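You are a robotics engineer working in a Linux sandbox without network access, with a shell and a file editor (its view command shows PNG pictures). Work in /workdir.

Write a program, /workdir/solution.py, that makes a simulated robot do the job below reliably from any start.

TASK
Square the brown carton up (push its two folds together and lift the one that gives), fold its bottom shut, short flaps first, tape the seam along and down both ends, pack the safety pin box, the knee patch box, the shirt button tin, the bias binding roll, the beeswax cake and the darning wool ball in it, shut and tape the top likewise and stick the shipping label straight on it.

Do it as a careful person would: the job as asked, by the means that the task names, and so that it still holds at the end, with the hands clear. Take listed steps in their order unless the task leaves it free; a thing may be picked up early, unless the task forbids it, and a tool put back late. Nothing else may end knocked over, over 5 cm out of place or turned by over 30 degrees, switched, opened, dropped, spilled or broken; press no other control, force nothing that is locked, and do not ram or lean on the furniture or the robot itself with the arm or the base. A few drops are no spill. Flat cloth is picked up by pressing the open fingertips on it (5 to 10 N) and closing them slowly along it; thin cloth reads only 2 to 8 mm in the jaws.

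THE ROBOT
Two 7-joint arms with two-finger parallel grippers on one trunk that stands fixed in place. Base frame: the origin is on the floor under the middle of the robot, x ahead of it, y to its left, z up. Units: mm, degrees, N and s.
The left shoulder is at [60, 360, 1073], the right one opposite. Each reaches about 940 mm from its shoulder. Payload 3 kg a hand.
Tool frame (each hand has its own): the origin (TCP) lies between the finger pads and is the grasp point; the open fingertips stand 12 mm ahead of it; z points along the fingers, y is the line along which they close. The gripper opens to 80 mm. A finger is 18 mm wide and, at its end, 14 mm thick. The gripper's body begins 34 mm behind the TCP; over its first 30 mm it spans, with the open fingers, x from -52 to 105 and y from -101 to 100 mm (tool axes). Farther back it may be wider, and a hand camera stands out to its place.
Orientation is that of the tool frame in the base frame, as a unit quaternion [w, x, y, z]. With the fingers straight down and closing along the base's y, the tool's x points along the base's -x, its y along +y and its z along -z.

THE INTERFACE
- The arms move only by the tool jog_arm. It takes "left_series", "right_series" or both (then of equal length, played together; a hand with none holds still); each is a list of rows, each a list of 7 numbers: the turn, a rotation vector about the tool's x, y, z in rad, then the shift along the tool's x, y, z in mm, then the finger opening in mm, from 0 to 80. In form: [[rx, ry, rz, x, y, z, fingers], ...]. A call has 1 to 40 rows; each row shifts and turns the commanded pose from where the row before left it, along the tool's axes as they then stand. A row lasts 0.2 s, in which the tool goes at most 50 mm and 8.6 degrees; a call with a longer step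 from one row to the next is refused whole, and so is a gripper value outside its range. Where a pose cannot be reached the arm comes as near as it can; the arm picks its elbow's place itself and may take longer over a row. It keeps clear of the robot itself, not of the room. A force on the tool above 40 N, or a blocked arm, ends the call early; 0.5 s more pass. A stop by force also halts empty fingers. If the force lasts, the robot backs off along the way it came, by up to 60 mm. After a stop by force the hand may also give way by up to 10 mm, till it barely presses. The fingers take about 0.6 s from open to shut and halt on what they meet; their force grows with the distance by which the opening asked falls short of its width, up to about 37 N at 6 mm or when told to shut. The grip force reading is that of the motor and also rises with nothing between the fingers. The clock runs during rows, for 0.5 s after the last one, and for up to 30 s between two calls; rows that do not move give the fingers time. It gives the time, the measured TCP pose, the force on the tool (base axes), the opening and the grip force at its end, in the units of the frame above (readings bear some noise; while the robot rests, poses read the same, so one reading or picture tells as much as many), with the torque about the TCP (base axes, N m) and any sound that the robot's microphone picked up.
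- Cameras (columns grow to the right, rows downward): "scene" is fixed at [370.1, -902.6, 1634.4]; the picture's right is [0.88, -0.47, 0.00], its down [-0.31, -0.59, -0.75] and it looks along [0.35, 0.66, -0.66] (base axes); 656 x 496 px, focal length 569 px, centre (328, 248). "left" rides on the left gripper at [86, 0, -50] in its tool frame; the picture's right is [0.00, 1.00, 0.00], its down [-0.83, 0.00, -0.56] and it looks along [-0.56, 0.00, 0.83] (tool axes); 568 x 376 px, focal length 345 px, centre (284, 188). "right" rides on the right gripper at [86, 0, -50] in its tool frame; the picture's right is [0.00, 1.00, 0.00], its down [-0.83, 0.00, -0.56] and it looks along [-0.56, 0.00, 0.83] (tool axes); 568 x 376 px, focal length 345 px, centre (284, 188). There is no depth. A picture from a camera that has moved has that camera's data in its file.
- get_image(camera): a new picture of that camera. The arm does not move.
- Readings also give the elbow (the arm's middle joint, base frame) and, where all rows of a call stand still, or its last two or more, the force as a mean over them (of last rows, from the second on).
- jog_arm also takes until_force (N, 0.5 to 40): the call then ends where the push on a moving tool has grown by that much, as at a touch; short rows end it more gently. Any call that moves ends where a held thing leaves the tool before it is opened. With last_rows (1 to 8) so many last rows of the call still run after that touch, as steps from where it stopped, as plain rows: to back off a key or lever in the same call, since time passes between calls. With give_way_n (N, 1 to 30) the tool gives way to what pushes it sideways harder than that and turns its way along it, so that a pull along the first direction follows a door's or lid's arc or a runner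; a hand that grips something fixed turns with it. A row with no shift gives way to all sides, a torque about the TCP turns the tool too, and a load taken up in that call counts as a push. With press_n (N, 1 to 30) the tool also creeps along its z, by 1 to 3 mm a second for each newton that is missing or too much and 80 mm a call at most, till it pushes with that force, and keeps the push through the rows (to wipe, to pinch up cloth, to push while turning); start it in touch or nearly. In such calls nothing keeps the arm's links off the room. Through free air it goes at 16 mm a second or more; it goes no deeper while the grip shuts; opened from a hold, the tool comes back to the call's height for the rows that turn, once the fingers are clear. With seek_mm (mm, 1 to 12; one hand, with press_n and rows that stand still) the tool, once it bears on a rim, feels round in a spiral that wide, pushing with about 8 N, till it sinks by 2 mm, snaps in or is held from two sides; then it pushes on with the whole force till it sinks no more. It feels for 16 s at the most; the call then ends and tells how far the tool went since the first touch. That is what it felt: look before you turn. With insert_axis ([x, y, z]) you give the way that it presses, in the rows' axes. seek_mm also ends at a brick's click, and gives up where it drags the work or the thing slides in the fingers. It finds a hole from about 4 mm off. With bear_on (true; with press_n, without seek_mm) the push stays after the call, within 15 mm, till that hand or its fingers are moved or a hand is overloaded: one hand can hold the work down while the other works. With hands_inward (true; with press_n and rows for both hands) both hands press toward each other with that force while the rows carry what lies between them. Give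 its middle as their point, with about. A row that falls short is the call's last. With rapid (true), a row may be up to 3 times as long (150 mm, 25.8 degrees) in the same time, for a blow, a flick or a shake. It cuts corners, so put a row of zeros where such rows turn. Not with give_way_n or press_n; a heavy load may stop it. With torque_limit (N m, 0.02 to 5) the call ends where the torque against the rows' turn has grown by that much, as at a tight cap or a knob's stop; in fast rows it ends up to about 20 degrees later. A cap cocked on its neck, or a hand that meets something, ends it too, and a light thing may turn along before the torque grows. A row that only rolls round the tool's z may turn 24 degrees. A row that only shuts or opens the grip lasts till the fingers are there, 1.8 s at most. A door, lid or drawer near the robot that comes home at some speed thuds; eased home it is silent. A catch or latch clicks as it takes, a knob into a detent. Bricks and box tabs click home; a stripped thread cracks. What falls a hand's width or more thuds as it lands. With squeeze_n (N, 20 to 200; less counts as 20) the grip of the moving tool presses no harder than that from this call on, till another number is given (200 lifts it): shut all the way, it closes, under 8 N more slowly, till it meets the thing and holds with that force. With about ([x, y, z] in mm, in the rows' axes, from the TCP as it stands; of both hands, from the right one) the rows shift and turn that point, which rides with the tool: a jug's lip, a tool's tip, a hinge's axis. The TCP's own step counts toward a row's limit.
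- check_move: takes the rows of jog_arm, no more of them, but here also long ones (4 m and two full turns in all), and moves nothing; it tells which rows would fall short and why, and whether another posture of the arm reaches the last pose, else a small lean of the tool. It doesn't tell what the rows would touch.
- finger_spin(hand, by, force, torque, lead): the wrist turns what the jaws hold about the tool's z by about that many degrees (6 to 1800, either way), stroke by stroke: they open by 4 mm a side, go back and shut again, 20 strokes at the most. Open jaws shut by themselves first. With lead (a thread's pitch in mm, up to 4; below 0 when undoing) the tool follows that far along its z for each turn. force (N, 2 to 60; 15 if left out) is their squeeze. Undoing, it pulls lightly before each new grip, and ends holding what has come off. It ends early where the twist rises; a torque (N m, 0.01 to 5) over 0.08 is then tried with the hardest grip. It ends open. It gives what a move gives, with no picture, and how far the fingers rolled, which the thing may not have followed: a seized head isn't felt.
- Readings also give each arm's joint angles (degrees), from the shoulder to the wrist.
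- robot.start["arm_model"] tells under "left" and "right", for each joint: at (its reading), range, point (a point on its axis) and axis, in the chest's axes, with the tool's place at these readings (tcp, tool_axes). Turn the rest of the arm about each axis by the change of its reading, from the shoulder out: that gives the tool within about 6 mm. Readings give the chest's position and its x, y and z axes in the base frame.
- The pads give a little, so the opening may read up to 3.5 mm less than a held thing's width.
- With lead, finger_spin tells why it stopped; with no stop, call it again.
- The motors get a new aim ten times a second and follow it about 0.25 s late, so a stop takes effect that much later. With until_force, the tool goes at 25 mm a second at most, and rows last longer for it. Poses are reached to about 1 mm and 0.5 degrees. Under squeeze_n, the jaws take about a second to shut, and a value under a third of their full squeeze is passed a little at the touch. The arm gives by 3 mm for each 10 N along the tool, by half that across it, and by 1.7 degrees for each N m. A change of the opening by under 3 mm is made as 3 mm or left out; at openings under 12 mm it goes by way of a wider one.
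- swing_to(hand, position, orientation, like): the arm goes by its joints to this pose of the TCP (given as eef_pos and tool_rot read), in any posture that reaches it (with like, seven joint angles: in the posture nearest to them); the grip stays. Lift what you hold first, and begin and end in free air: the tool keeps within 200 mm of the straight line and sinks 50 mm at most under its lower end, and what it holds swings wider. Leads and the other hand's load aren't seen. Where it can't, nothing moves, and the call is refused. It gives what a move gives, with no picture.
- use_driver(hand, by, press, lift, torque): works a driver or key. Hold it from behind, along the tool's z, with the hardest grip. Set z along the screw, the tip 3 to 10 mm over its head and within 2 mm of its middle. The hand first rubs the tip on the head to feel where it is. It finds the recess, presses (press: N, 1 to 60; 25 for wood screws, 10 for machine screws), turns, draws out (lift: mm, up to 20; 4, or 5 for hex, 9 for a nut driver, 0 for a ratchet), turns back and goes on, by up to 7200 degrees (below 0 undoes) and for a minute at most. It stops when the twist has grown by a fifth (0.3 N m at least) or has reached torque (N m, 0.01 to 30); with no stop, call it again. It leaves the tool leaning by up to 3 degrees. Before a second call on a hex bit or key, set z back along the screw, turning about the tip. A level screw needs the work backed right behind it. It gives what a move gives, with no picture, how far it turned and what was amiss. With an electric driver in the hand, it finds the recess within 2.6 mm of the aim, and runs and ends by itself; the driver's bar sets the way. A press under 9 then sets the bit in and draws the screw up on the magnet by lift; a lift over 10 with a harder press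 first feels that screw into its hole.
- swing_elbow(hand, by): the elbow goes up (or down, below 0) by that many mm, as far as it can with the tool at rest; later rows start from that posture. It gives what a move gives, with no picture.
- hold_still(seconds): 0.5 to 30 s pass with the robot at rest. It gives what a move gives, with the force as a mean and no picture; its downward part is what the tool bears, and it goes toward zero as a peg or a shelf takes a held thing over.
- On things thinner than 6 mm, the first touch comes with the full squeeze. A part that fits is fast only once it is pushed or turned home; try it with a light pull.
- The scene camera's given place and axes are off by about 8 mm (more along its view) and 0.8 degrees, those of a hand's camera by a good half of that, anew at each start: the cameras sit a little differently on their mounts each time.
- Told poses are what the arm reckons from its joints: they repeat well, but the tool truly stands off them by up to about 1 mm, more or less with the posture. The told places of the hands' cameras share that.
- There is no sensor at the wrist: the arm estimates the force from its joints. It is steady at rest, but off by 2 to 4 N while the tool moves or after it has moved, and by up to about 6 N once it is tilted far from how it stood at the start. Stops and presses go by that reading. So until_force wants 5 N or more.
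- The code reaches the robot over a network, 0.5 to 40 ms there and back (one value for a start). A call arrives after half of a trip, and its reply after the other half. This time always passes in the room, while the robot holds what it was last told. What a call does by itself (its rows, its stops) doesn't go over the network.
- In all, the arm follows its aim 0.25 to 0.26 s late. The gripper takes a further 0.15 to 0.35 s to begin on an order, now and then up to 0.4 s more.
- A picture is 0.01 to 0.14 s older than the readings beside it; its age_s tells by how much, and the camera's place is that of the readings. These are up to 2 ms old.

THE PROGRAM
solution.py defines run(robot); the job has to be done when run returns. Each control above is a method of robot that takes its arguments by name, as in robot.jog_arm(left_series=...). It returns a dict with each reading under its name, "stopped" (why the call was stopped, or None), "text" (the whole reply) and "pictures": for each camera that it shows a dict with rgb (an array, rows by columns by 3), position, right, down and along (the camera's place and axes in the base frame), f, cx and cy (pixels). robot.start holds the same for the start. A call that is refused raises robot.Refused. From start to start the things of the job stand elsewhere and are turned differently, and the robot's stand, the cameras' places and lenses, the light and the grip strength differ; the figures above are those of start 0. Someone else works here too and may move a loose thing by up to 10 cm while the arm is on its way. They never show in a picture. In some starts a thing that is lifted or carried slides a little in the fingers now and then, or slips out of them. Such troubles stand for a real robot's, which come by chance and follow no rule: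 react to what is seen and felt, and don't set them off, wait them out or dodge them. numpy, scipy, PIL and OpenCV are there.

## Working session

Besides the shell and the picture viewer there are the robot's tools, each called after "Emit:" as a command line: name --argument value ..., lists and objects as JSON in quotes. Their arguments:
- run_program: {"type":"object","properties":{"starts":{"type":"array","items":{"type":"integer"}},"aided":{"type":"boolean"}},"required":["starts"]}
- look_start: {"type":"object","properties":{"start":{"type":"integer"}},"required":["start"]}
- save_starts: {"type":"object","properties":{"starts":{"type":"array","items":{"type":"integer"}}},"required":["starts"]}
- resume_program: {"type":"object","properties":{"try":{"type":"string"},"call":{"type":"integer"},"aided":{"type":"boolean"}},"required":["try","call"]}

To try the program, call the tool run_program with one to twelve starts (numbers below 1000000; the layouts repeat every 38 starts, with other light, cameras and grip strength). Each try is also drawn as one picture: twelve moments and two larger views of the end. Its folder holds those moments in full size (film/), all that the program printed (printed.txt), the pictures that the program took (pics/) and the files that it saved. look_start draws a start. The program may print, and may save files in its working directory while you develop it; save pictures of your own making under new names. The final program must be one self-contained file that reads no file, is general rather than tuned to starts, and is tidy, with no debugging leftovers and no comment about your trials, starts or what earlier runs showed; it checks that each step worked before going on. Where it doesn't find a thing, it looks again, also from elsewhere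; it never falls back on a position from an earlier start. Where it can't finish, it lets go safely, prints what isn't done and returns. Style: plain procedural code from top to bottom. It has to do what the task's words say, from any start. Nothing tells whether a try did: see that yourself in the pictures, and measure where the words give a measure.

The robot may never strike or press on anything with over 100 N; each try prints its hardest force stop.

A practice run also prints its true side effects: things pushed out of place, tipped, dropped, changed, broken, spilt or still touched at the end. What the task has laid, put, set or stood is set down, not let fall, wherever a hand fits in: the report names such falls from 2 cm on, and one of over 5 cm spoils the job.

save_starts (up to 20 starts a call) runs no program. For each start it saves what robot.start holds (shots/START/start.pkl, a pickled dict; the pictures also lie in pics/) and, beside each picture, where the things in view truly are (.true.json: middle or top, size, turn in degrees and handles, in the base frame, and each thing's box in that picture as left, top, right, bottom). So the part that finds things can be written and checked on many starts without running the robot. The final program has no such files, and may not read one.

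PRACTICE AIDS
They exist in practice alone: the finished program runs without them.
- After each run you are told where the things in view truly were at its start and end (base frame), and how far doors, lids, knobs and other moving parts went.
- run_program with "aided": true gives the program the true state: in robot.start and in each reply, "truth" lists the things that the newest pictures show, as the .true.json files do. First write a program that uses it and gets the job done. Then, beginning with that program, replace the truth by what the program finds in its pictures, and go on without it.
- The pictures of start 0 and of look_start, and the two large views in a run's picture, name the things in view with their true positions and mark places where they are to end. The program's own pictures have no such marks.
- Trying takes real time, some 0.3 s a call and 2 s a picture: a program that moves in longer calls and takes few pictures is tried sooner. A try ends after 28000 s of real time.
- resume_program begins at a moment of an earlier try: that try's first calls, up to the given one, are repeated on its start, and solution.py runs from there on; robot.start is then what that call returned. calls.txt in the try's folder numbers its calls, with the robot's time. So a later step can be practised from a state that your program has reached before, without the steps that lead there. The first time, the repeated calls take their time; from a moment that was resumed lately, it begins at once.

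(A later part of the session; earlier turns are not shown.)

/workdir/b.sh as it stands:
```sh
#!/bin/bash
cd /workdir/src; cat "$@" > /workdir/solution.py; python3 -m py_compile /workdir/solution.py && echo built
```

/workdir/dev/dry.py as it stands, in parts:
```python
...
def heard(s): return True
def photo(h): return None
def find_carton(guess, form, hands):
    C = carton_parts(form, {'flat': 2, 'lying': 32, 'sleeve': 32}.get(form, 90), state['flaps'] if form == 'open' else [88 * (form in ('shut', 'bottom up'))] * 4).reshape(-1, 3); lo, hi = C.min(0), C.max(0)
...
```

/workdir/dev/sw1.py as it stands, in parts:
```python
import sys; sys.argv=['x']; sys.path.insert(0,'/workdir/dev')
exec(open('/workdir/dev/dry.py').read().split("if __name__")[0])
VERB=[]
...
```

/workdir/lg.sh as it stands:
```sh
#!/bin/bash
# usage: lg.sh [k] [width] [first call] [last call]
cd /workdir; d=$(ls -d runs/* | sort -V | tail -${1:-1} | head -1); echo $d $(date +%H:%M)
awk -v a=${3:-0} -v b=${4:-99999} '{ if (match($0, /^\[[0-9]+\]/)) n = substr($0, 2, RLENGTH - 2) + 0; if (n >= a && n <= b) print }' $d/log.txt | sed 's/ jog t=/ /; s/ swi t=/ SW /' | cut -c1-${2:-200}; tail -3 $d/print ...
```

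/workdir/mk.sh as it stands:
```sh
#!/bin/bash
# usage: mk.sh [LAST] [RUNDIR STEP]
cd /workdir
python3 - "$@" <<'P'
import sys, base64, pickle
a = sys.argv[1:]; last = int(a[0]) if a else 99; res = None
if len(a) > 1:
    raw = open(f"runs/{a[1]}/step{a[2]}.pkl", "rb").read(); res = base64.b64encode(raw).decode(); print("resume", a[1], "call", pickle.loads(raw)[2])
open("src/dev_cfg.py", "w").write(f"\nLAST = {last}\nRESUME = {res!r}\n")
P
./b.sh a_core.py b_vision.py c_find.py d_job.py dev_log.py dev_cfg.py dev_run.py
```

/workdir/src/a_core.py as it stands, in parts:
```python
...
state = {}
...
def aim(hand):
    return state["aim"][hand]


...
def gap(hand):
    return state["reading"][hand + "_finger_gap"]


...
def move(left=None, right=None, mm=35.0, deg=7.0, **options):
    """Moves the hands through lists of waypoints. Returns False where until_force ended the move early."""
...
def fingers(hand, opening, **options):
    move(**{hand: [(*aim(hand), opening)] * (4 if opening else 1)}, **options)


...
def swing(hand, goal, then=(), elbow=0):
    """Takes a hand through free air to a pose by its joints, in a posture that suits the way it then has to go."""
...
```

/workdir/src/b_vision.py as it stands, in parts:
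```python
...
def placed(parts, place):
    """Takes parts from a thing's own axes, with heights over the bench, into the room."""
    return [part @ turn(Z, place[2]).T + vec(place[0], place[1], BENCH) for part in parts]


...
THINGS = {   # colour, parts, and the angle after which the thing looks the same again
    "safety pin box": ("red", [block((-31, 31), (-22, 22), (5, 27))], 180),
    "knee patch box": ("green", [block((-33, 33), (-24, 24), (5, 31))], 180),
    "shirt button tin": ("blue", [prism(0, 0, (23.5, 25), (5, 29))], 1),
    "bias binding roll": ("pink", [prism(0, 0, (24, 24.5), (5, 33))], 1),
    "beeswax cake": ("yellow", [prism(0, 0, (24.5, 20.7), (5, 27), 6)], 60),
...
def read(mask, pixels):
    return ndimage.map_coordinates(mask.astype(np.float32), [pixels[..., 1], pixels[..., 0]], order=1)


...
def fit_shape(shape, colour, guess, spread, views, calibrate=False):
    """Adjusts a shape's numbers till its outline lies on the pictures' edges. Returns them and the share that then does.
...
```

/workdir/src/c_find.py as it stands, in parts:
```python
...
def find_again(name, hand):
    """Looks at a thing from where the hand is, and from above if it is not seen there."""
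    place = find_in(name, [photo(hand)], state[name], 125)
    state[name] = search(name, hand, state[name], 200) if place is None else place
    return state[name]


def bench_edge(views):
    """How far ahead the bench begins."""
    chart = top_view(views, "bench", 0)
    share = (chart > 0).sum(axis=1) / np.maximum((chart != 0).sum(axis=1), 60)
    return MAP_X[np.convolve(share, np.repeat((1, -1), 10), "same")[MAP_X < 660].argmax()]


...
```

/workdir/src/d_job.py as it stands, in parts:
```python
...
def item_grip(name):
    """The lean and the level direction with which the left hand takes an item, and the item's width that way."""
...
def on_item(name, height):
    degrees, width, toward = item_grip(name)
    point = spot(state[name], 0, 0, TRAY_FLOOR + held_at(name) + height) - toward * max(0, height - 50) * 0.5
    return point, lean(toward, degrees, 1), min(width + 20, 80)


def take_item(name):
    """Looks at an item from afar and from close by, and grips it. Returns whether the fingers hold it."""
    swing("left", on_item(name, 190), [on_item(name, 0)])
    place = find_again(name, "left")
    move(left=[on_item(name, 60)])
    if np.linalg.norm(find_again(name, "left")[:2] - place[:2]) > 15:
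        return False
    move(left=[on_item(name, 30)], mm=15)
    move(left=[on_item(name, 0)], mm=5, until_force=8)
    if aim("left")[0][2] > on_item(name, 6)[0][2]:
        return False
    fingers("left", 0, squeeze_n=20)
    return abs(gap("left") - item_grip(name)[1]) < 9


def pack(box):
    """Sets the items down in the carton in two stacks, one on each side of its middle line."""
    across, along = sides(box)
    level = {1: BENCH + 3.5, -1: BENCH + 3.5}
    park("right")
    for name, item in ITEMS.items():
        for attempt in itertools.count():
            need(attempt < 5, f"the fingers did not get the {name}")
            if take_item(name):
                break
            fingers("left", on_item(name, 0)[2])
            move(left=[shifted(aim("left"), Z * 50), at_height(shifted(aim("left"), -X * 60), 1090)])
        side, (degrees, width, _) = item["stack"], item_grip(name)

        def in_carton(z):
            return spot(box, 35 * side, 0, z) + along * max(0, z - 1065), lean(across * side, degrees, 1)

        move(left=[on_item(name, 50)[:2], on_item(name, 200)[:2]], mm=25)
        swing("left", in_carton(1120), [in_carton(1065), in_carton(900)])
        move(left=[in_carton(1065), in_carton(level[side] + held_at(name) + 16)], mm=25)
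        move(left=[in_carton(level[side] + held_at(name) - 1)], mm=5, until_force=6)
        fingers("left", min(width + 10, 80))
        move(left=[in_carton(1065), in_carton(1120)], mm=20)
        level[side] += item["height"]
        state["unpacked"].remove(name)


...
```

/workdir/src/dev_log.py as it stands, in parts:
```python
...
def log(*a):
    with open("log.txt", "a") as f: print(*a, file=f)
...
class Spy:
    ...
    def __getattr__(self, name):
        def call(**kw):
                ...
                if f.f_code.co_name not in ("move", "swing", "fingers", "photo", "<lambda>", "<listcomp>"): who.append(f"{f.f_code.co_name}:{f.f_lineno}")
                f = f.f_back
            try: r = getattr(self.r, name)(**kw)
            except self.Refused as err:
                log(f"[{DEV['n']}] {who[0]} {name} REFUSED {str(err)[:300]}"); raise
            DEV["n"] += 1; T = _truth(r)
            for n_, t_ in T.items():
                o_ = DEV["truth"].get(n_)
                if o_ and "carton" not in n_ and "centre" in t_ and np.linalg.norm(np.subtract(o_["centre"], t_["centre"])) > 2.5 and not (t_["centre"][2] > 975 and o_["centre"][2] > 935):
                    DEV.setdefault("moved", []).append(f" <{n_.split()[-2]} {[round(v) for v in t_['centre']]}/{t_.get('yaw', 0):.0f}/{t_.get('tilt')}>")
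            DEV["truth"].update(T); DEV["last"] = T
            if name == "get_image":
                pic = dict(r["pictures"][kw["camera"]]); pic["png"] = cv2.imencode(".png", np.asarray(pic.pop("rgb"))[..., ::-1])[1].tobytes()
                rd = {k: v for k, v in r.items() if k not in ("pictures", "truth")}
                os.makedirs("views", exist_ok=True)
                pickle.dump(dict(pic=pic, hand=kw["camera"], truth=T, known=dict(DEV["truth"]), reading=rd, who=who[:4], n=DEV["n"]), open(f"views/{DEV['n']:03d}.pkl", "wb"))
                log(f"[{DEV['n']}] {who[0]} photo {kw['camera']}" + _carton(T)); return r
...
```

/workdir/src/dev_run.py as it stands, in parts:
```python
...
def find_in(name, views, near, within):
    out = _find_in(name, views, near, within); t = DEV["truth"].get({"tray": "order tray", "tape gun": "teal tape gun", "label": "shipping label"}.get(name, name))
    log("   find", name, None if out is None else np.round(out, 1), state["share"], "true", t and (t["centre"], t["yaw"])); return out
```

```bash
cd /workdir && ./lg.sh 1 190 188
```

```text
runs/076_start8 03:14
[189] park:277 SW 420 |r 420,-430,1230.4 F=1.0,0.6,-1.3 g=40.2 q=-11,-34,-0,128,0,86,-11 C[646, 52, 927]/-35/90 BTFk=-76 FTF=-74 LTF=-47 
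[190] take_item:1020 SW 426 |l 620,405,1095.7 F=0.1,2.1,-0.8 g=40.5 q=80,-46,-77,127,-46,51,-182 C[646, 52, 927]/-35/90 FTF=-74 LTF=-47 
[191] find_again:517 photo left
   find safety pin box [680.9 372.6 -27. ] [1.0, 0.28, 0.22] true ([681.0, 374.0, 896.0], -27.0)
[192] take_item:1022 428 |l 676,374,965.4 F=-0.3,1.2,-0.5 g=64.5
[193] find_again:517 photo left
   find safety pin box [681.4 372.  -27. ] [0.96, 0.27, 0.25] true ([681.0, 374.0, 896.0], -27.0)
[194] take_item:1025 429 |l 681,372,935.8 F=-0.1,0.6,-0.5 g=64.5 C[646, 52, 927]/-35/90 FTF=-74 
[195] take_item:1026 431 |l 681,372,905.5 F=-0.8,1.2,-0.8 g=64.5
[196] take_item:1029 432 |l 681,372,905.3 F=-0.9,1.1,-0.8 g=42.8
[197] pack:1050 435 |l 615,406,1105.9 F=0.5,0.4,-0.8 g=42.8 C[646, 52, 927]/-35/90 FTF=-74 LTF=-47  <pin [614, 407, 1097]/-27/0>
[198] pack:1051 SW 439 |l 578,50,1120.8 F=-0.3,0.8,-1.0 g=42.8 q=37,8,1,102,-24,72,-80 C[646, 52, 927]/-35/90 BTFk=-76 FTF=-74 LTF=-47 RTF=-47 
[199] pack:1052 442 |l 624,19,920.0 F=0.0,0.4,-2.0 g=42.8 C[646, 52, 927]/-35/90 FTF=-74  <pin [624, 18, 911]/54/0>
[200] pack:1053 443 |l 624,19,903.6 F=-1.0,0.7,-1.1 g=42.8 <pin [623, 18, 895]/54/0>
[201] pack:1054 445 |l 624,19,903.7 F=-0.9,0.6,-1.9 g=53.8
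[202] pack:1055 448 |l 579,51,1120.0 F=0.3,0.9,-2.4 g=53.8 C[646, 52, 927]/-35/90 BTFk=-76 FTF=-74 LTF=-47 RTF=-47 
[203] take_item:1020 SW 453 |l 703,366,1098.0 F=0.4,1.1,0.0 g=53.8 q=102,-47,-90,110,-46,54,-189 C[646, 52, 927]/-35/90 FTF=-74 LTF=-47 
[204] find_again:517 photo left
   find knee patch box [760.1 326.2 -35.1] [1.0, 0.28, 0.24] true ([760.0, 327.0, 898.0], -35.0)
[205] take_item:1022 454 |l 756,328,968.3 F=0.4,0.3,0.2 g=67.8 C[646, 52, 927]/-35/90 FTF=-74 
[206] find_again:517 photo left
   find knee patch box [760.6 325.1 -35.1] [0.95, 0.26, 0.0] true ([760.0, 327.0, 898.0], -35.0)
[207] take_item:1025 456 |l 760,325,938.3 F=0.4,1.5,-0.5 g=67.8 <patch [726, 383, 898]/-34/0>
[208] take_item:1026 458 |l 761,325,908.6 F=0.2,0.7,0.5 g=67.8
[209] take_item:1029 461 |l 761,325,908.4 F=0.0,0.8,0.1 g=0.0
[210] pack:1043 462 |l 761,325,908.4 F=0.2,1.0,0.1 g=68.0
[211] pack:1044 465 |l 701,325,1090.1 F=0.3,2.5,-0.4 g=68.0 C[646, 52, 927]/-35/90 FTF=-74 LTF=-47 
[212] take_item:1020 SW 466 |l 703,365,1098.7 F=1.3,1.3,-0.3 g=68.0 q=103,-48,-90,109,-46,55,-190
[213] find_again:517 photo left
   find knee patch box [726.4 382.  -34.7] [1.0, 0.28, 0.25] true ([726.0, 383.0, 898.0], -34.0)
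[214] take_item:1022 468 |l 723,384,968.1 F=-0.1,0.6,1.2 g=68.0 C[646, 52, 927]/-35/90 FTF=-74 
[215] find_again:517 photo left
   find knee patch box [726.5 381.3 -34.7] [0.93, 0.25, 0.0] true ([726.0, 383.0, 898.0], -34.0)
[216] take_item:1025 469 |l 727,381,938.6 F=0.4,0.7,-0.9 g=68.0
[217] take_item:1026 471 |l 726,382,908.7 F=0.1,1.6,-0.2 g=68.0
[218] take_item:1029 473 |l 726,382,908.8 F=0.1,1.6,-0.2 g=46.8
[219] pack:1050 475 |l 665,425,1108.5 F=0.7,2.1,-0.7 g=46.8 C[646, 52, 927]/-35/90 FTF=-74 LTF=-47  <patch [664, 426, 1098]/-34/0>
[220] pack:1051 SW 483 |l 538,-6,1120.2 F=0.9,1.6,-0.1 g=46.8 q=32,9,-2,102,24,73,77 C[646, 52, 927]/-35/90 BTFk=-76 FTF=-74 LTF=-47 RTF=-47 
[221] pack:1052 485 |l 583,-38,922.0 F=0.1,2.3,1.1 g=46.8 C[646, 52, 927]/-35/90 BTFk=-76  <patch [584, -37, 912]/-125/0>
[222] pack:1053 487 |l 583,-38,907.2 F=0.3,1.1,0.9 g=46.8 <stopped in row 4 (left hand): the force on the tool changed by as much as was asked> <patch [584, -37, 897]/-125/0>
[223] pack:1054 488 |l 583,-38,907.1 F=0.1,1.2,0.3 g=57.8
[224] pack:1055 491 |l 539,-6,1120.0 F=-0.3,1.5,-0.4 g=57.8 C[646, 52, 927]/-35/90 BTFk=-76 FTF=-74 LTF=-47 RTF=-47 
[225] take_item:1020 SW 499 |l 774,304,1098.2 F=-0.4,0.8,0.3 g=57.8 q=-43,28,54,97,-23,45,-183 C[646, 52, 927]/-35/90 FTF=-74 LTF=-47 
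[226] find_again:517 photo left
   find shirt button tin [839.6 278.7   0. ] [1.0, 0.0, 0.0] true ([839.0, 280.0, 897.0], -27.0)
[227] take_item:1022 501 |l 835,281,968.5 F=0.5,0.5,0.4 g=69.8 C[646, 52, 927]/-35/90 FTF=-74 
[228] find_again:517 photo left
   find shirt button tin [840.5 278.   -0. ] [0.79, 0.0, 0.0] true ([839.0, 280.0, 897.0], -27.0)
[229] take_item:1025 502 |l 840,278,938.4 F=0.4,1.0,-0.7 g=69.8
[230] take_item:1026 504 |l 840,278,908.7 F=0.5,1.1,0.6 g=69.8
[231] take_item:1029 506 |l 840,279,908.2 F=0.5,1.6,-0.2 g=49.0
[232] pack:1050 508 |l 769,304,1107.6 F=0.8,1.1,-1.2 g=49.0 C[646, 52, 927]/-35/90 FTF=-74 LTF=-47  <button [768, 304, 1097]/-27/0>
[233] pack:1051 SW 511 |l 579,50,1120.1 F=0.4,1.3,-1.8 g=49.0 q=35,8,3,102,-25,72,-80 C[646, 52, 927]/-35/90 BTFk=-76 FTF=-74 LTF=-47 RTF=-47 
[234] pack:1052 514 |l 623,19,944.4 F=-1.8,1.3,-0.9 g=49.0 C[646, 52, 927]/-35/90 FTF=-74  <button [623, 18, 934]/47/1>
[235] pack:1053 515 |l 624,19,928.5 F=-2.4,0.9,0.4 g=49.0 <stopped in row 4 (left hand): the force on the tool changed by as much as was asked> <button [623, 18, 918]/47/0>
[236] pack:1054 517 |l 624,19,928.5 F=-2.5,0.7,-0.3 g=60.0
[237] pack:1055 520 |l 579,50,1120.0 F=-0.2,1.2,-1.9 g=60.0 C[646, 52, 927]/-35/90 BTFk=-76 FTF=-74 LTF=-47 RTF=-47 
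[238] take_item:1020 SW 523 |l 660,464,1098.2 F=0.3,0.7,-0.1 g=60.0 q=82,-25,-88,121,-27,41,-183 C[646, 52, 927]/-35/90 BTFk=-76 FTF=-74 
[239] find_again:517 photo left C[646, 52, 927]/-35/90 FTF=-74 
   find bias binding roll [728.1 452.3  -0. ] [1.0, 0.0, 0.0] true ([728.0, 453.0, 899.0], -34.0)
[240] take_item:1022 525 |l 723,453,967.7 F=-0.3,1.7,0.4 g=70.0 C[646, 52, 927]/-35/90  <repair [1030, 610, 881]/-90/0>
[241] find_again:517 photo left
   find bias binding roll [729.4 451.8   0. ] [0.97, 0.0, 0.0] true ([728.0, 453.0, 899.0], -34.0)
[242] take_item:1025 526 |l 729,452,938.1 F=0.9,-0.4,1.2 g=70.0
[243] take_item:1026 528 |l 729,452,908.7 F=0.6,1.4,0.0 g=70.0
[244] take_item:1029 530 |l 729,452,908.8 F=0.3,1.4,-0.4 g=49.5
[245] pack:1050 532 |l 655,465,1107.8 F=0.4,0.4,-0.7 g=49.5 C[646, 52, 927]/-35/90 FTF=-74  <binding [654, 465, 1098]/-35/0> <repair [620, 610, 881]/-90/0>
[246] pack:1051 SW 539 |l 538,-6,1120.0 F=-0.2,2.3,-0.1 g=49.5 q=32,8,-2,102,24,73,77 C[646, 52, 927]/-35/90 BTFk=-76 FTF=-74 LTF=-47 RTF=-47 
[247] pack:1052 542 |l 583,-39,948.4 F=0.3,1.5,-1.0 g=49.5 C[646, 52, 927]/-35/90 BTFk=-76  <binding [584, -38, 939]/-150/1>
[248] pack:1053 543 |l 584,-38,933.2 F=-0.6,0.4,0.9 g=49.5 <stopped in row 4 (left hand): the force on the tool changed by as much as was asked> C[646, 51, 927]/-35/90 BTFk=-76  <binding [58
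[249] pack:1054 545 |l 584,-38,933.2 F=-0.6,0.4,0.3 g=60.5
[250] pack:1055 548 |l 539,-7,1120.7 F=0.7,1.3,0.1 g=60.5 C[646, 51, 927]/-35/90 BTFk=-76 FTF=-74 LTF=-47 RTF=-47 
[251] take_item:1020 SW 549 |l 771,464,1096.5 F=0.9,1.6,1.8 g=60.5 q=0,27,-18,81,33,69,96 C[646, 51, 927]/-35/90  <repair [1030, 610, 881]/-90/0>
[252] find_again:517 photo left C[646, 51, 927]/-35/90 FTF=-74 
   find beeswax cake [807.2 406.2 -27.5] [1.0, 0.0, 0.0] true ([807.0, 407.0, 896.0], -27.0)
[253] take_item:1022 551 |l 805,411,966.8 F=2.0,0.8,0.6 g=60.5
[254] find_again:517 photo left
   find beeswax cake [807.  405.  -27.6] [1.0, 0.0, 0.0] true ([807.0, 407.0, 896.0], -27.0)
[255] take_item:1025 552 |l 807,405,936.6 F=-0.2,1.1,0.4 g=60.5
[256] take_item:1026 554 |l 806,406,905.8 F=2.1,1.0,-0.1 g=60.5 C[646, 51, 927]/-35/90 
[257] take_item:1029 556 |l 806,406,905.9 F=1.9,1.1,-0.1 g=38.5
[258] pack:1050 559 |l 767,468,1105.9 F=1.1,1.3,-0.5 g=38.5 C[646, 51, 927]/-35/90 FTF=-74  <beeswax [767, 469, 1096]/-26/0>
[259] pack:1051 SW 561 |l 539,-6,1119.6 F=-0.3,1.5,-1.1 g=38.5 q=26,9,6,101,23,73,78 C[646, 51, 927]/-35/90 BTFk=-76 FTF=-74 LTF=-47 RTF=-47 
[260] pack:1052 564 |l 583,-39,974.6 F=-1.5,1.4,-0.3 g=38.5 C[646, 51, 927]/-35/90 BTFk=-76  <beeswax [583, -38, 965]/-94/0>
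[261] pack:1053 566 |l 583,-39,958.4 F=-0.5,1.6,1.6 g=38.5 <beeswax [584, -39, 949]/-94/0>
[262] pack:1054 568 |l 583,-39,957.6 F=0.1,1.9,-0.4 g=52.5
[263] pack:1055 570 |l 538,-7,1120.4 F=-0.1,1.6,-0.8 g=52.5 C[646, 51, 927]/-35/90 BTFk=-76 FTF=-74 LTF=-47 RTF=-47 
[264] take_item:1020 SW 578 |l 822,382,1098.2 F=0.4,0.6,-0.8 g=52.5 q=-49,46,65,82,-40,56,-183 C[646, 51, 927]/-35/90 FTF=-74 
[265] find_again:517 photo left
   find darning wool ball [886.9 358.3   0. ] [1.0, 0.0, 0.0] true ([886.0, 360.0, 901.0], -35.0)
[266] take_item:1022 580 |l 882,360,969.0 F=-0.3,0.3,0.0 g=72.5
[267] find_again:517 photo left
   find darning wool ball [887.  357.9   0. ] [1.0, 0.04, 0.0] true ([886.0, 360.0, 901.0], -35.0)
[268] take_item:1025 581 |l 888,358,938.3 F=1.2,0.5,0.4 g=72.5 C[646, 51, 927]/-35/90  <pattern [1220, 450, 902]/90/0>
[269] take_item:1026 583 |l 887,357,908.2 F=0.2,1.7,-1.1 g=72.5
[270] take_item:1029 585 |l 887,358,908.4 F=-0.8,1.7,2.9 g=36.8
[271] pack:1043 588 |l 887,358,909.2 F=0.3,1.8,-1.3 g=72.0
[272] pack:1044 590 |l 827,358,1089.5 F=1.0,0.8,-0.6 g=72.0 C[646, 51, 927]/-35/90 FTF=-74  <repair [620, 610, 881]/-90/0>
[273] take_item:1020 SW 592 |l 821,382,1098.0 F=1.5,1.3,-0.2 g=72.0 q=-49,45,65,82,-40,56,-183 <repair [1030, 610, 881]/-90/0>
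[274] find_again:517 photo left
   find darning wool ball [886.2 357.5  -0. ] [1.0, 0.1, 0.0] true ([885.0, 359.0, 901.0], -35.0)
[275] take_item:1022 594 |l 882,359,968.2 F=-0.7,0.6,0.8 g=72.0 <pattern [1220, 370, 902]/90/0>
[276] find_again:517 photo left
   find darning wool ball [885.8 357.1  -0. ] [1.0, 0.26, 0.02] true ([885.0, 359.0, 901.0], -35.0)
[277] take_item:1025 595 |l 886,357,937.9 F=0.3,1.2,0.7 g=72.0 C[646, 51, 927]/-35/90  <pattern [1220, 450, 902]/90/0>
[278] take_item:1026 597 |l 886,357,907.8 F=0.1,0.7,0.0 g=72.0
[279] take_item:1029 598 |l 886,357,908.0 F=0.0,0.7,0.4 g=42.0
[280] pack:1043 600 |l 886,357,908.1 F=0.0,0.8,0.0 g=71.5
[281] pack:1044 602 |l 825,357,1089.3 F=0.0,0.7,-0.5 g=71.5 C[646, 51, 927]/-35/90 FTF=-74  <repair [620, 610, 881]/-90/0>
[282] take_item:1020 SW 604 |l 820,380,1097.7 F=-0.4,0.5,-0.2 g=71.5 q=-49,45,65,82,-40,56,-183 <repair [1030, 610, 881]/-90/0>
[283] find_again:517 photo left
   find darning wool ball [885.8 356.4  -0. ] [1.0, 0.1, 0.0] true ([885.0, 358.0, 901.0], -35.0)
[284] take_item:1022 605 |l 881,358,968.2 F=1.3,1.1,0.2 g=71.5 <pattern [1220, 370, 902]/90/0>
[285] find_again:517 photo left
   find darning wool ball [886.  355.5   0. ] [1.0, 0.03, 0.0] true ([885.0, 358.0, 901.0], -35.0)
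[286] take_item:1025 607 |l 886,356,938.6 F=1.2,1.4,0.5 g=71.5 C[646, 51, 927]/-35/90  <pattern [1220, 450, 902]/90/0>
[287] take_item:1026 608 |l 886,355,908.4 F=0.2,1.0,0.1 g=71.5
[288] take_item:1029 610 |l 886,355,908.5 F=0.2,1.2,1.5 g=41.5
[289] pack:1043 612 |l 886,355,908.5 F=0.2,1.4,-0.2 g=71.5
[290] pack:1044 614 |l 826,356,1090.7 F=0.8,0.1,-0.1 g=71.5 C[646, 51, 927]/-35/90 FTF=-74  <repair [620, 610, 881]/-90/0>
[291] take_item:1020 SW 616 |l 820,379,1097.8 F=0.4,0.2,-0.8 g=71.5 q=-49,46,66,82,-41,56,-182 <repair [1030, 610, 881]/-90/0>
[292] find_again:517 photo left
   find darning wool ball [884.9 355.   -0. ] [1.0, 0.06, 0.0] true ([884.0, 356.0, 901.0], -35.0)
[293] take_item:1022 618 |l 880,356,969.7 F=0.0,1.2,0.1 g=71.5 <pattern [1220, 370, 902]/90/0>
[294] find_again:517 photo left
   find darning wool ball [884.7 354.   -0. ] [1.0, 0.26, 0.0] true ([884.0, 356.0, 901.0], -35.0)
[295] take_item:1025 619 |l 884,353,937.9 F=-0.1,0.6,-0.7 g=71.5
[296] take_item:1026 621 |l 885,354,908.2 F=0.3,0.9,-0.3 g=71.5 C[646, 51, 927]/-35/90  <pattern [1220, 450, 902]/90/0>
[297] take_item:1029 622 |l 885,354,908.3 F=0.1,0.7,-1.0 g=41.2
[298] pack:1043 624 |l 885,354,908.2 F=0.0,0.6,-1.0 g=71.8
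[299] pack:1044 626 |l 824,354,1089.4 F=1.0,1.6,-1.0 g=71.8 C[646, 51, 927]/-35/90 FTF=-74 
[300] take_item:1020 SW 628 |l 819,378,1098.7 F=1.0,1.0,-0.9 g=71.8 q=-49,45,65,83,-39,55,-183
[301] find_again:517 photo left
   find darning wool ball [884.1 353.    0. ] [1.0, 0.06, 0.0] true ([884.0, 354.0, 901.0], -35.0)
[302] take_item:1022 630 |l 880,354,968.4 F=-0.5,0.3,0.0 g=71.8 <pattern [1220, 370, 902]/90/0>
[303] find_again:517 photo left
   find darning wool ball [884.2 352.7   0. ] [1.0, 0.15, 0.0] true ([884.0, 354.0, 901.0], -35.0)
[304] take_item:1025 631 |l 884,352,937.6 F=-0.3,-0.6,0.0 g=71.8
[305] take_item:1026 633 |l 884,352,907.8 F=1.3,1.3,0.1 g=71.8 C[646, 51, 927]/-35/90  <pattern [1220, 450, 902]/90/0>
[306] take_item:1029 635 |l 884,352,908.1 F=1.4,1.2,-0.2 g=35.8
[307] pack:1043 637 |l 884,352,908.0 F=1.2,1.1,-0.4 g=71.5
[308] pack:1044 639 |l 824,353,1089.5 F=1.4,0.7,-0.3 g=71.5 C[646, 51, 927]/-35/90 FTF=-74 
TROUBLE the fingers did not get the darning wool ball ['pack_items:1157', 'pack:1040']
[309] run:1261 photo scene <repair [620, 610, 881]/-90/0>
[310] run:1261 photo left
[311] run:1261 photo right <repair [1030, 610, 881]/-90/0>
TROUBLE in packing the fingers did not get the darning wool ball
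```

```bash
cd /workdir && python3 - <<'P'
s = open('src/d_job.py').read()
old = s[s.index("def take_item(name):"):s.index("def pack(box):")]
new = '''def take_item(name):
    """Goes down over an item, looks whether it is still there, and grips it. Returns whether the fingers hold it."""
    swing("left", on_item(name, 190), [on_item(name, 0)])
    place = find_again(name, "left")
    move(left=[on_item(name, 50), on_item(name, 30)])
    move(left=[on_item(name, 0)], mm=5, until_force=8)
    seen = find_in(name, [photo("left")], place, 40)
    if aim("left")[0][2] > on_item(name, 6)[0][2] or seen is not None and np.linalg.norm(seen[:2] - place[:2]) > 9:
        return False
    fingers("left", 0, squeeze_n=20)
    return 0.55 < gap("left") / item_grip(name)[1] < 1.2


'''
s = s.replace(old, new)
open('src/d_job.py','w').write(s)
s = open('src/dev_log.py').read()
s = s.replace('if o_ and "carton" not in n_', 'if o_ and not any(w in n_ for w in ("carton", "repair", "pattern", "spool", "button ") if n_ != "shirt button tin")')
open('src/dev_log.py','w').write(s)
P
./mk.sh 99 075_start8 6
```

```text
resume 075_start8 call 188
built
```

Emit:
resume_program --try "075_start8" --call 188 --aided true

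```text
start 8: the program ran to its end; ended at 505 s after 52 calls; force stops 0; side effects: none; picture: runs/077_start8/film.png
truly, at the start (base frame, mm): brown carton middle [655.0, 56.0, 882.0], turned -54.0 degrees; safety pin box middle [681.0, 374.0, 896.0], turned -27.0 degrees; brown carton inside top [623.0, 33.0, 958.0], turned -54.0 degrees; knee patch box middle [760.0, 327.0, 898.0], turned -35.0 degrees; shirt button tin middle [839.0, 280.0, 897.0], turned -27.0 degrees; bias binding roll middle [728.0, 453.0, 899.0], turned -35.0 degrees; beeswax cake middle [807.0, 406.0, 896.0], turned -27.0 degrees; darning wool ball middle [886.0, 359.0, 901.0], turned -35.0 degrees; shipping label middle [669.0, -505.0, 955.0], turned -89.0 degrees; brown carton back bottom flap middle [675.0, -115.0, 891.0], turned to 0.0 degrees (shut 90.0, open 0.0); brown carton front bottom flap middle [587.0, 7.0, 882.0], turned to 0.0 degrees (shut 90.0, open 0.0); brown carton left bottom flap middle [570.0, 37.0, 888.0], turned to 0.0 degrees (shut 90.0, open 0.0); brown carton back wall middle [743.0, -65.0, 891.0], turned to 178.0 degrees (shut 90.0, open 0.0); brown carton left wall middle [635.0, 84.0, 888.0], turned to 2.0 degrees (shut 90.0, open 0.0); teal tape gun middle [729.0, -338.0, 909.0], turned 7.0 degrees; brown carton back top flap middle [811.0, -16.0, 891.0], turned to 0.0 degrees (shut 90.0, open 0.0)
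truly, at the end (base frame, mm): brown carton middle [646.0, 52.0, 927.0], turned -35.0 degrees; safety pin box middle [623.0, 17.0, 895.0], turned 55.0 degrees; brown carton inside top [602.0, -11.0, 888.0], turned -35.0 degrees; knee patch box middle [726.0, 383.0, 898.0], turned -34.0 degrees; shirt button tin middle [839.0, 280.0, 897.0], turned -27.0 degrees; bias binding roll middle [728.0, 453.0, 899.0], turned -35.0 degrees; beeswax cake middle [807.0, 406.0, 896.0], turned -27.0 degrees; darning wool ball middle [886.0, 359.0, 901.0], turned -35.0 degrees; shipping label middle [669.0, -505.0, 955.0], turned -89.0 degrees; order tray middle [784.0, 367.0, 887.0], turned -31.0 degrees; rubber stamp middle [720.0, 610.0, 919.0], turned -90.0 degrees; repair ticket middle [620.0, 610.0, 881.0], turned -90.0 degrees; brown carton front top flap middle [668.0, 82.0, 983.0], turned to -74.5 degrees (shut 90.0, open 0.0); brown carton left top flap middle [488.0, 70.0, 995.0], turned to -47.3 degrees (shut 90.0, open 0.0); ink pad middle [900.0, 610.0, 888.0], turned -90.0 degrees; brown carton left wall middle [511.0, 54.0, 927.0], turned to 90.1 degrees (shut 90.0, open 0.0)
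truly, parts that move: brown carton back bottom flap turns from 90 (shut) to 0 (open) degrees: 0 at the start, 0 to 90.1 on the way, 90.1 at the end; brown carton front bottom flap turns from 90 (shut) to 0 (open) degrees: 0 at the start, 0 to 90.1 on the way, 90.1 at the end; brown carton left bottom flap turns from 90 (shut) to 0 (open) degrees: 0 at the start, 0 to 89.8 on the way, 89.8 at the end; brown carton back wall turns from 90 (shut) to 0 (open) degrees: 178 at the start, 89.9 to 178 on the way, 89.9 at the end; brown carton left wall turns from 90 (shut) to 0 (open) degrees: 2 at the start, 2 to 90.1 on the way, 90.1 at the end; brown carton back top flap turns from 90 (shut) to 0 (open) degrees: 0 at the start, -75.5 to 0 on the way, -75.5 at the end; brown carton left top flap turns from 90 (shut) to 0 (open) degrees: -47.3 at the start, -47.3 to -47.3 on the way, -47.3 at the end; brown carton front top flap turns from 90 (shut) to 0 (open) degrees: -74.5 at the start, -74.5 to -74.5 on the way, -74.5 at the end
TROUBLE in packing the fingers did not get the knee patch box
```

```bash
cd /workdir && ./lg.sh 1 190 188 | grep "find " | head -20;  ./lg.sh 1 190 258
```

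```text
   find safety pin box [681.4 372.8 -27. ] [1.0, 0.25, 0.24] true ([681.0, 374.0, 896.0], -27.0)
   find safety pin box [681.  371.5 -27.3] [0.77, 0.1, 0.06] true ([681.0, 374.0, 896.0], -27.0)
   find knee patch box [760.1 326.5 -34.7] [1.0, 0.31, 0.24] true ([760.0, 327.0, 898.0], -35.0)
   find knee patch box None [0.0, 0.0, 0.0] true ([726.0, 383.0, 898.0], -34.0)
   find knee patch box [726.5 381.6 -34.6] [1.0, 0.28, 0.25] true ([726.0, 383.0, 898.0], -34.0)
   find knee patch box [727.9 367.8  55.7] [0.58, 0.19, 0.02] true ([726.0, 383.0, 898.0], -34.0)
   find knee patch box [726.1 381.8 -33.8] [1.0, 1.0, 0.0] true ([726.0, 383.0, 898.0], -34.0)
   find knee patch box [727.9 368.   55.8] [0.59, 0.19, 0.02] true ([726.0, 383.0, 898.0], -34.0)
   find knee patch box [726.  381.6 -34.3] [1.0, 0.27, 0.0] true ([726.0, 383.0, 898.0], -34.0)
   find knee patch box [728.1 368.   55.7] [0.6, 0.14, 0.02] true ([726.0, 383.0, 898.0], -34.0)
   find knee patch box [725.7 381.6 -34.3] [1.0, 0.27, 0.0] true ([726.0, 383.0, 898.0], -34.0)
   find knee patch box [727.9 368.2  55.5] [0.6, 0.19, 0.02] true ([726.0, 383.0, 898.0], -34.0)
runs/077_start8 03:16
TROUBLE in packing the fingers did not get the knee patch box
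```

```bash
cd /workdir && python3 - <<'P'
s = open('src/d_job.py').read()
old = s[s.index('    place = find_again(name, "left")\n    move(left=[on_item(name, 50), on_item(name, 30)])'):s.index('    fingers("left", 0, squeeze_n=20)')]
new = '''    find_again(name, "left")
    move(left=[on_item(name, 50), on_item(name, 30)])
    move(left=[on_item(name, 0)], mm=5, until_force=8)
    if aim("left")[0][2] > on_item(name, 6)[0][2] or not still_there(name, "left"):
        return False
'''
s = s.replace(old, new)
open('src/d_job.py','w').write(s)
s = open('src/c_find.py').read()
s = s.replace('def bench_edge(views):', '''def still_there(name, hand):
    """Whether a thing, of which the hand's camera may see only a part, is where it was last found."""
    colour, parts, _ = THINGS[name]
    place, share = fit_shape(lambda x: placed(parts, x), colour, state[name], (10, 10, 2), [photo(hand)])
    log("   still", name, np.round(place - state[name], 1), round(share, 2))
    return share > 0.35 and np.linalg.norm(place[:2] - state[name][:2]) < 8


def bench_edge(views):''')
open('src/c_find.py','w').write(s)
s = open('dev/dry.py').read()
s = s.replace("def photo(h): return None", "def photo(h): return None\ndef still_there(*a): return True")
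open('dev/dry.py','w').write(s)
P
./mk.sh 99 075_start8 6
```

```text
resume 075_start8 call 188
built
```

Emit:
resume_program --try "075_start8" --call 188 --aided true

```text
start 8: the program ran to its end; ended at 846 s after 191 calls; force stops 0; side effects: none; picture: runs/078_start8/film.png
truly, at the start (base frame, mm): brown carton middle [655.0, 56.0, 882.0], turned -54.0 degrees; safety pin box middle [681.0, 374.0, 896.0], turned -27.0 degrees; brown carton inside top [623.0, 33.0, 958.0], turned -54.0 degrees; knee patch box middle [760.0, 327.0, 898.0], turned -35.0 degrees; shirt button tin middle [839.0, 280.0, 897.0], turned -27.0 degrees; bias binding roll middle [728.0, 453.0, 899.0], turned -35.0 degrees; beeswax cake middle [807.0, 406.0, 896.0], turned -27.0 degrees; darning wool ball middle [886.0, 359.0, 901.0], turned -35.0 degrees; shipping label middle [669.0, -505.0, 955.0], turned -89.0 degrees; brown carton back bottom flap middle [675.0, -115.0, 891.0], turned to 0.0 degrees (shut 90.0, open 0.0); brown carton front bottom flap middle [587.0, 7.0, 882.0], turned to 0.0 degrees (shut 90.0, open 0.0); brown carton left bottom flap middle [570.0, 37.0, 888.0], turned to 0.0 degrees (shut 90.0, open 0.0); brown carton back wall middle [743.0, -65.0, 891.0], turned to 178.0 degrees (shut 90.0, open 0.0); brown carton left wall middle [635.0, 84.0, 888.0], turned to 2.0 degrees (shut 90.0, open 0.0); teal tape gun middle [729.0, -338.0, 909.0], turned 7.0 degrees; brown carton back top flap middle [811.0, -16.0, 891.0], turned to 0.0 degrees (shut 90.0, open 0.0)
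truly, at the end (base frame, mm): brown carton middle [697.0, -35.0, 927.0], turned -84.0 degrees; shipping label middle [621.0, -42.0, 975.0], turned 6.0 degrees; label feeder middle [695.0, -505.0, 917.0], turned -89.0 degrees; repair ticket middle [620.0, 610.0, 881.0], turned -90.0 degrees
truly, parts that move: brown carton back bottom flap turns from 90 (shut) to 0 (open) degrees: 0 at the start, 0 to 90.1 on the way, 90 at the end; brown carton front bottom flap turns from 90 (shut) to 0 (open) degrees: 0 at the start, 0 to 90.1 on the way, 90 at the end; brown carton left bottom flap turns from 90 (shut) to 0 (open) degrees: 0 at the start, 0 to 89.8 on the way, 89.7 at the end; brown carton back wall turns from 90 (shut) to 0 (open) degrees: 178 at the start, 89.9 to 178 on the way, 90 at the end; brown carton left wall turns from 90 (shut) to 0 (open) degrees: 2 at the start, 2 to 90.1 on the way, 90 at the end; brown carton back top flap turns from 90 (shut) to 0 (open) degrees: 0 at the start, -75.5 to 90.3 on the way, 89.7 at the end; brown carton left top flap turns from 90 (shut) to 0 (open) degrees: -47.3 at the start, -47.3 to 90 on the way, 89.7 at the end; brown carton front top flap turns from 90 (shut) to 0 (open) degrees: -74.5 at the start, -74.5 to 90.3 on the way, 89.6 at the end
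ALL DONE
```

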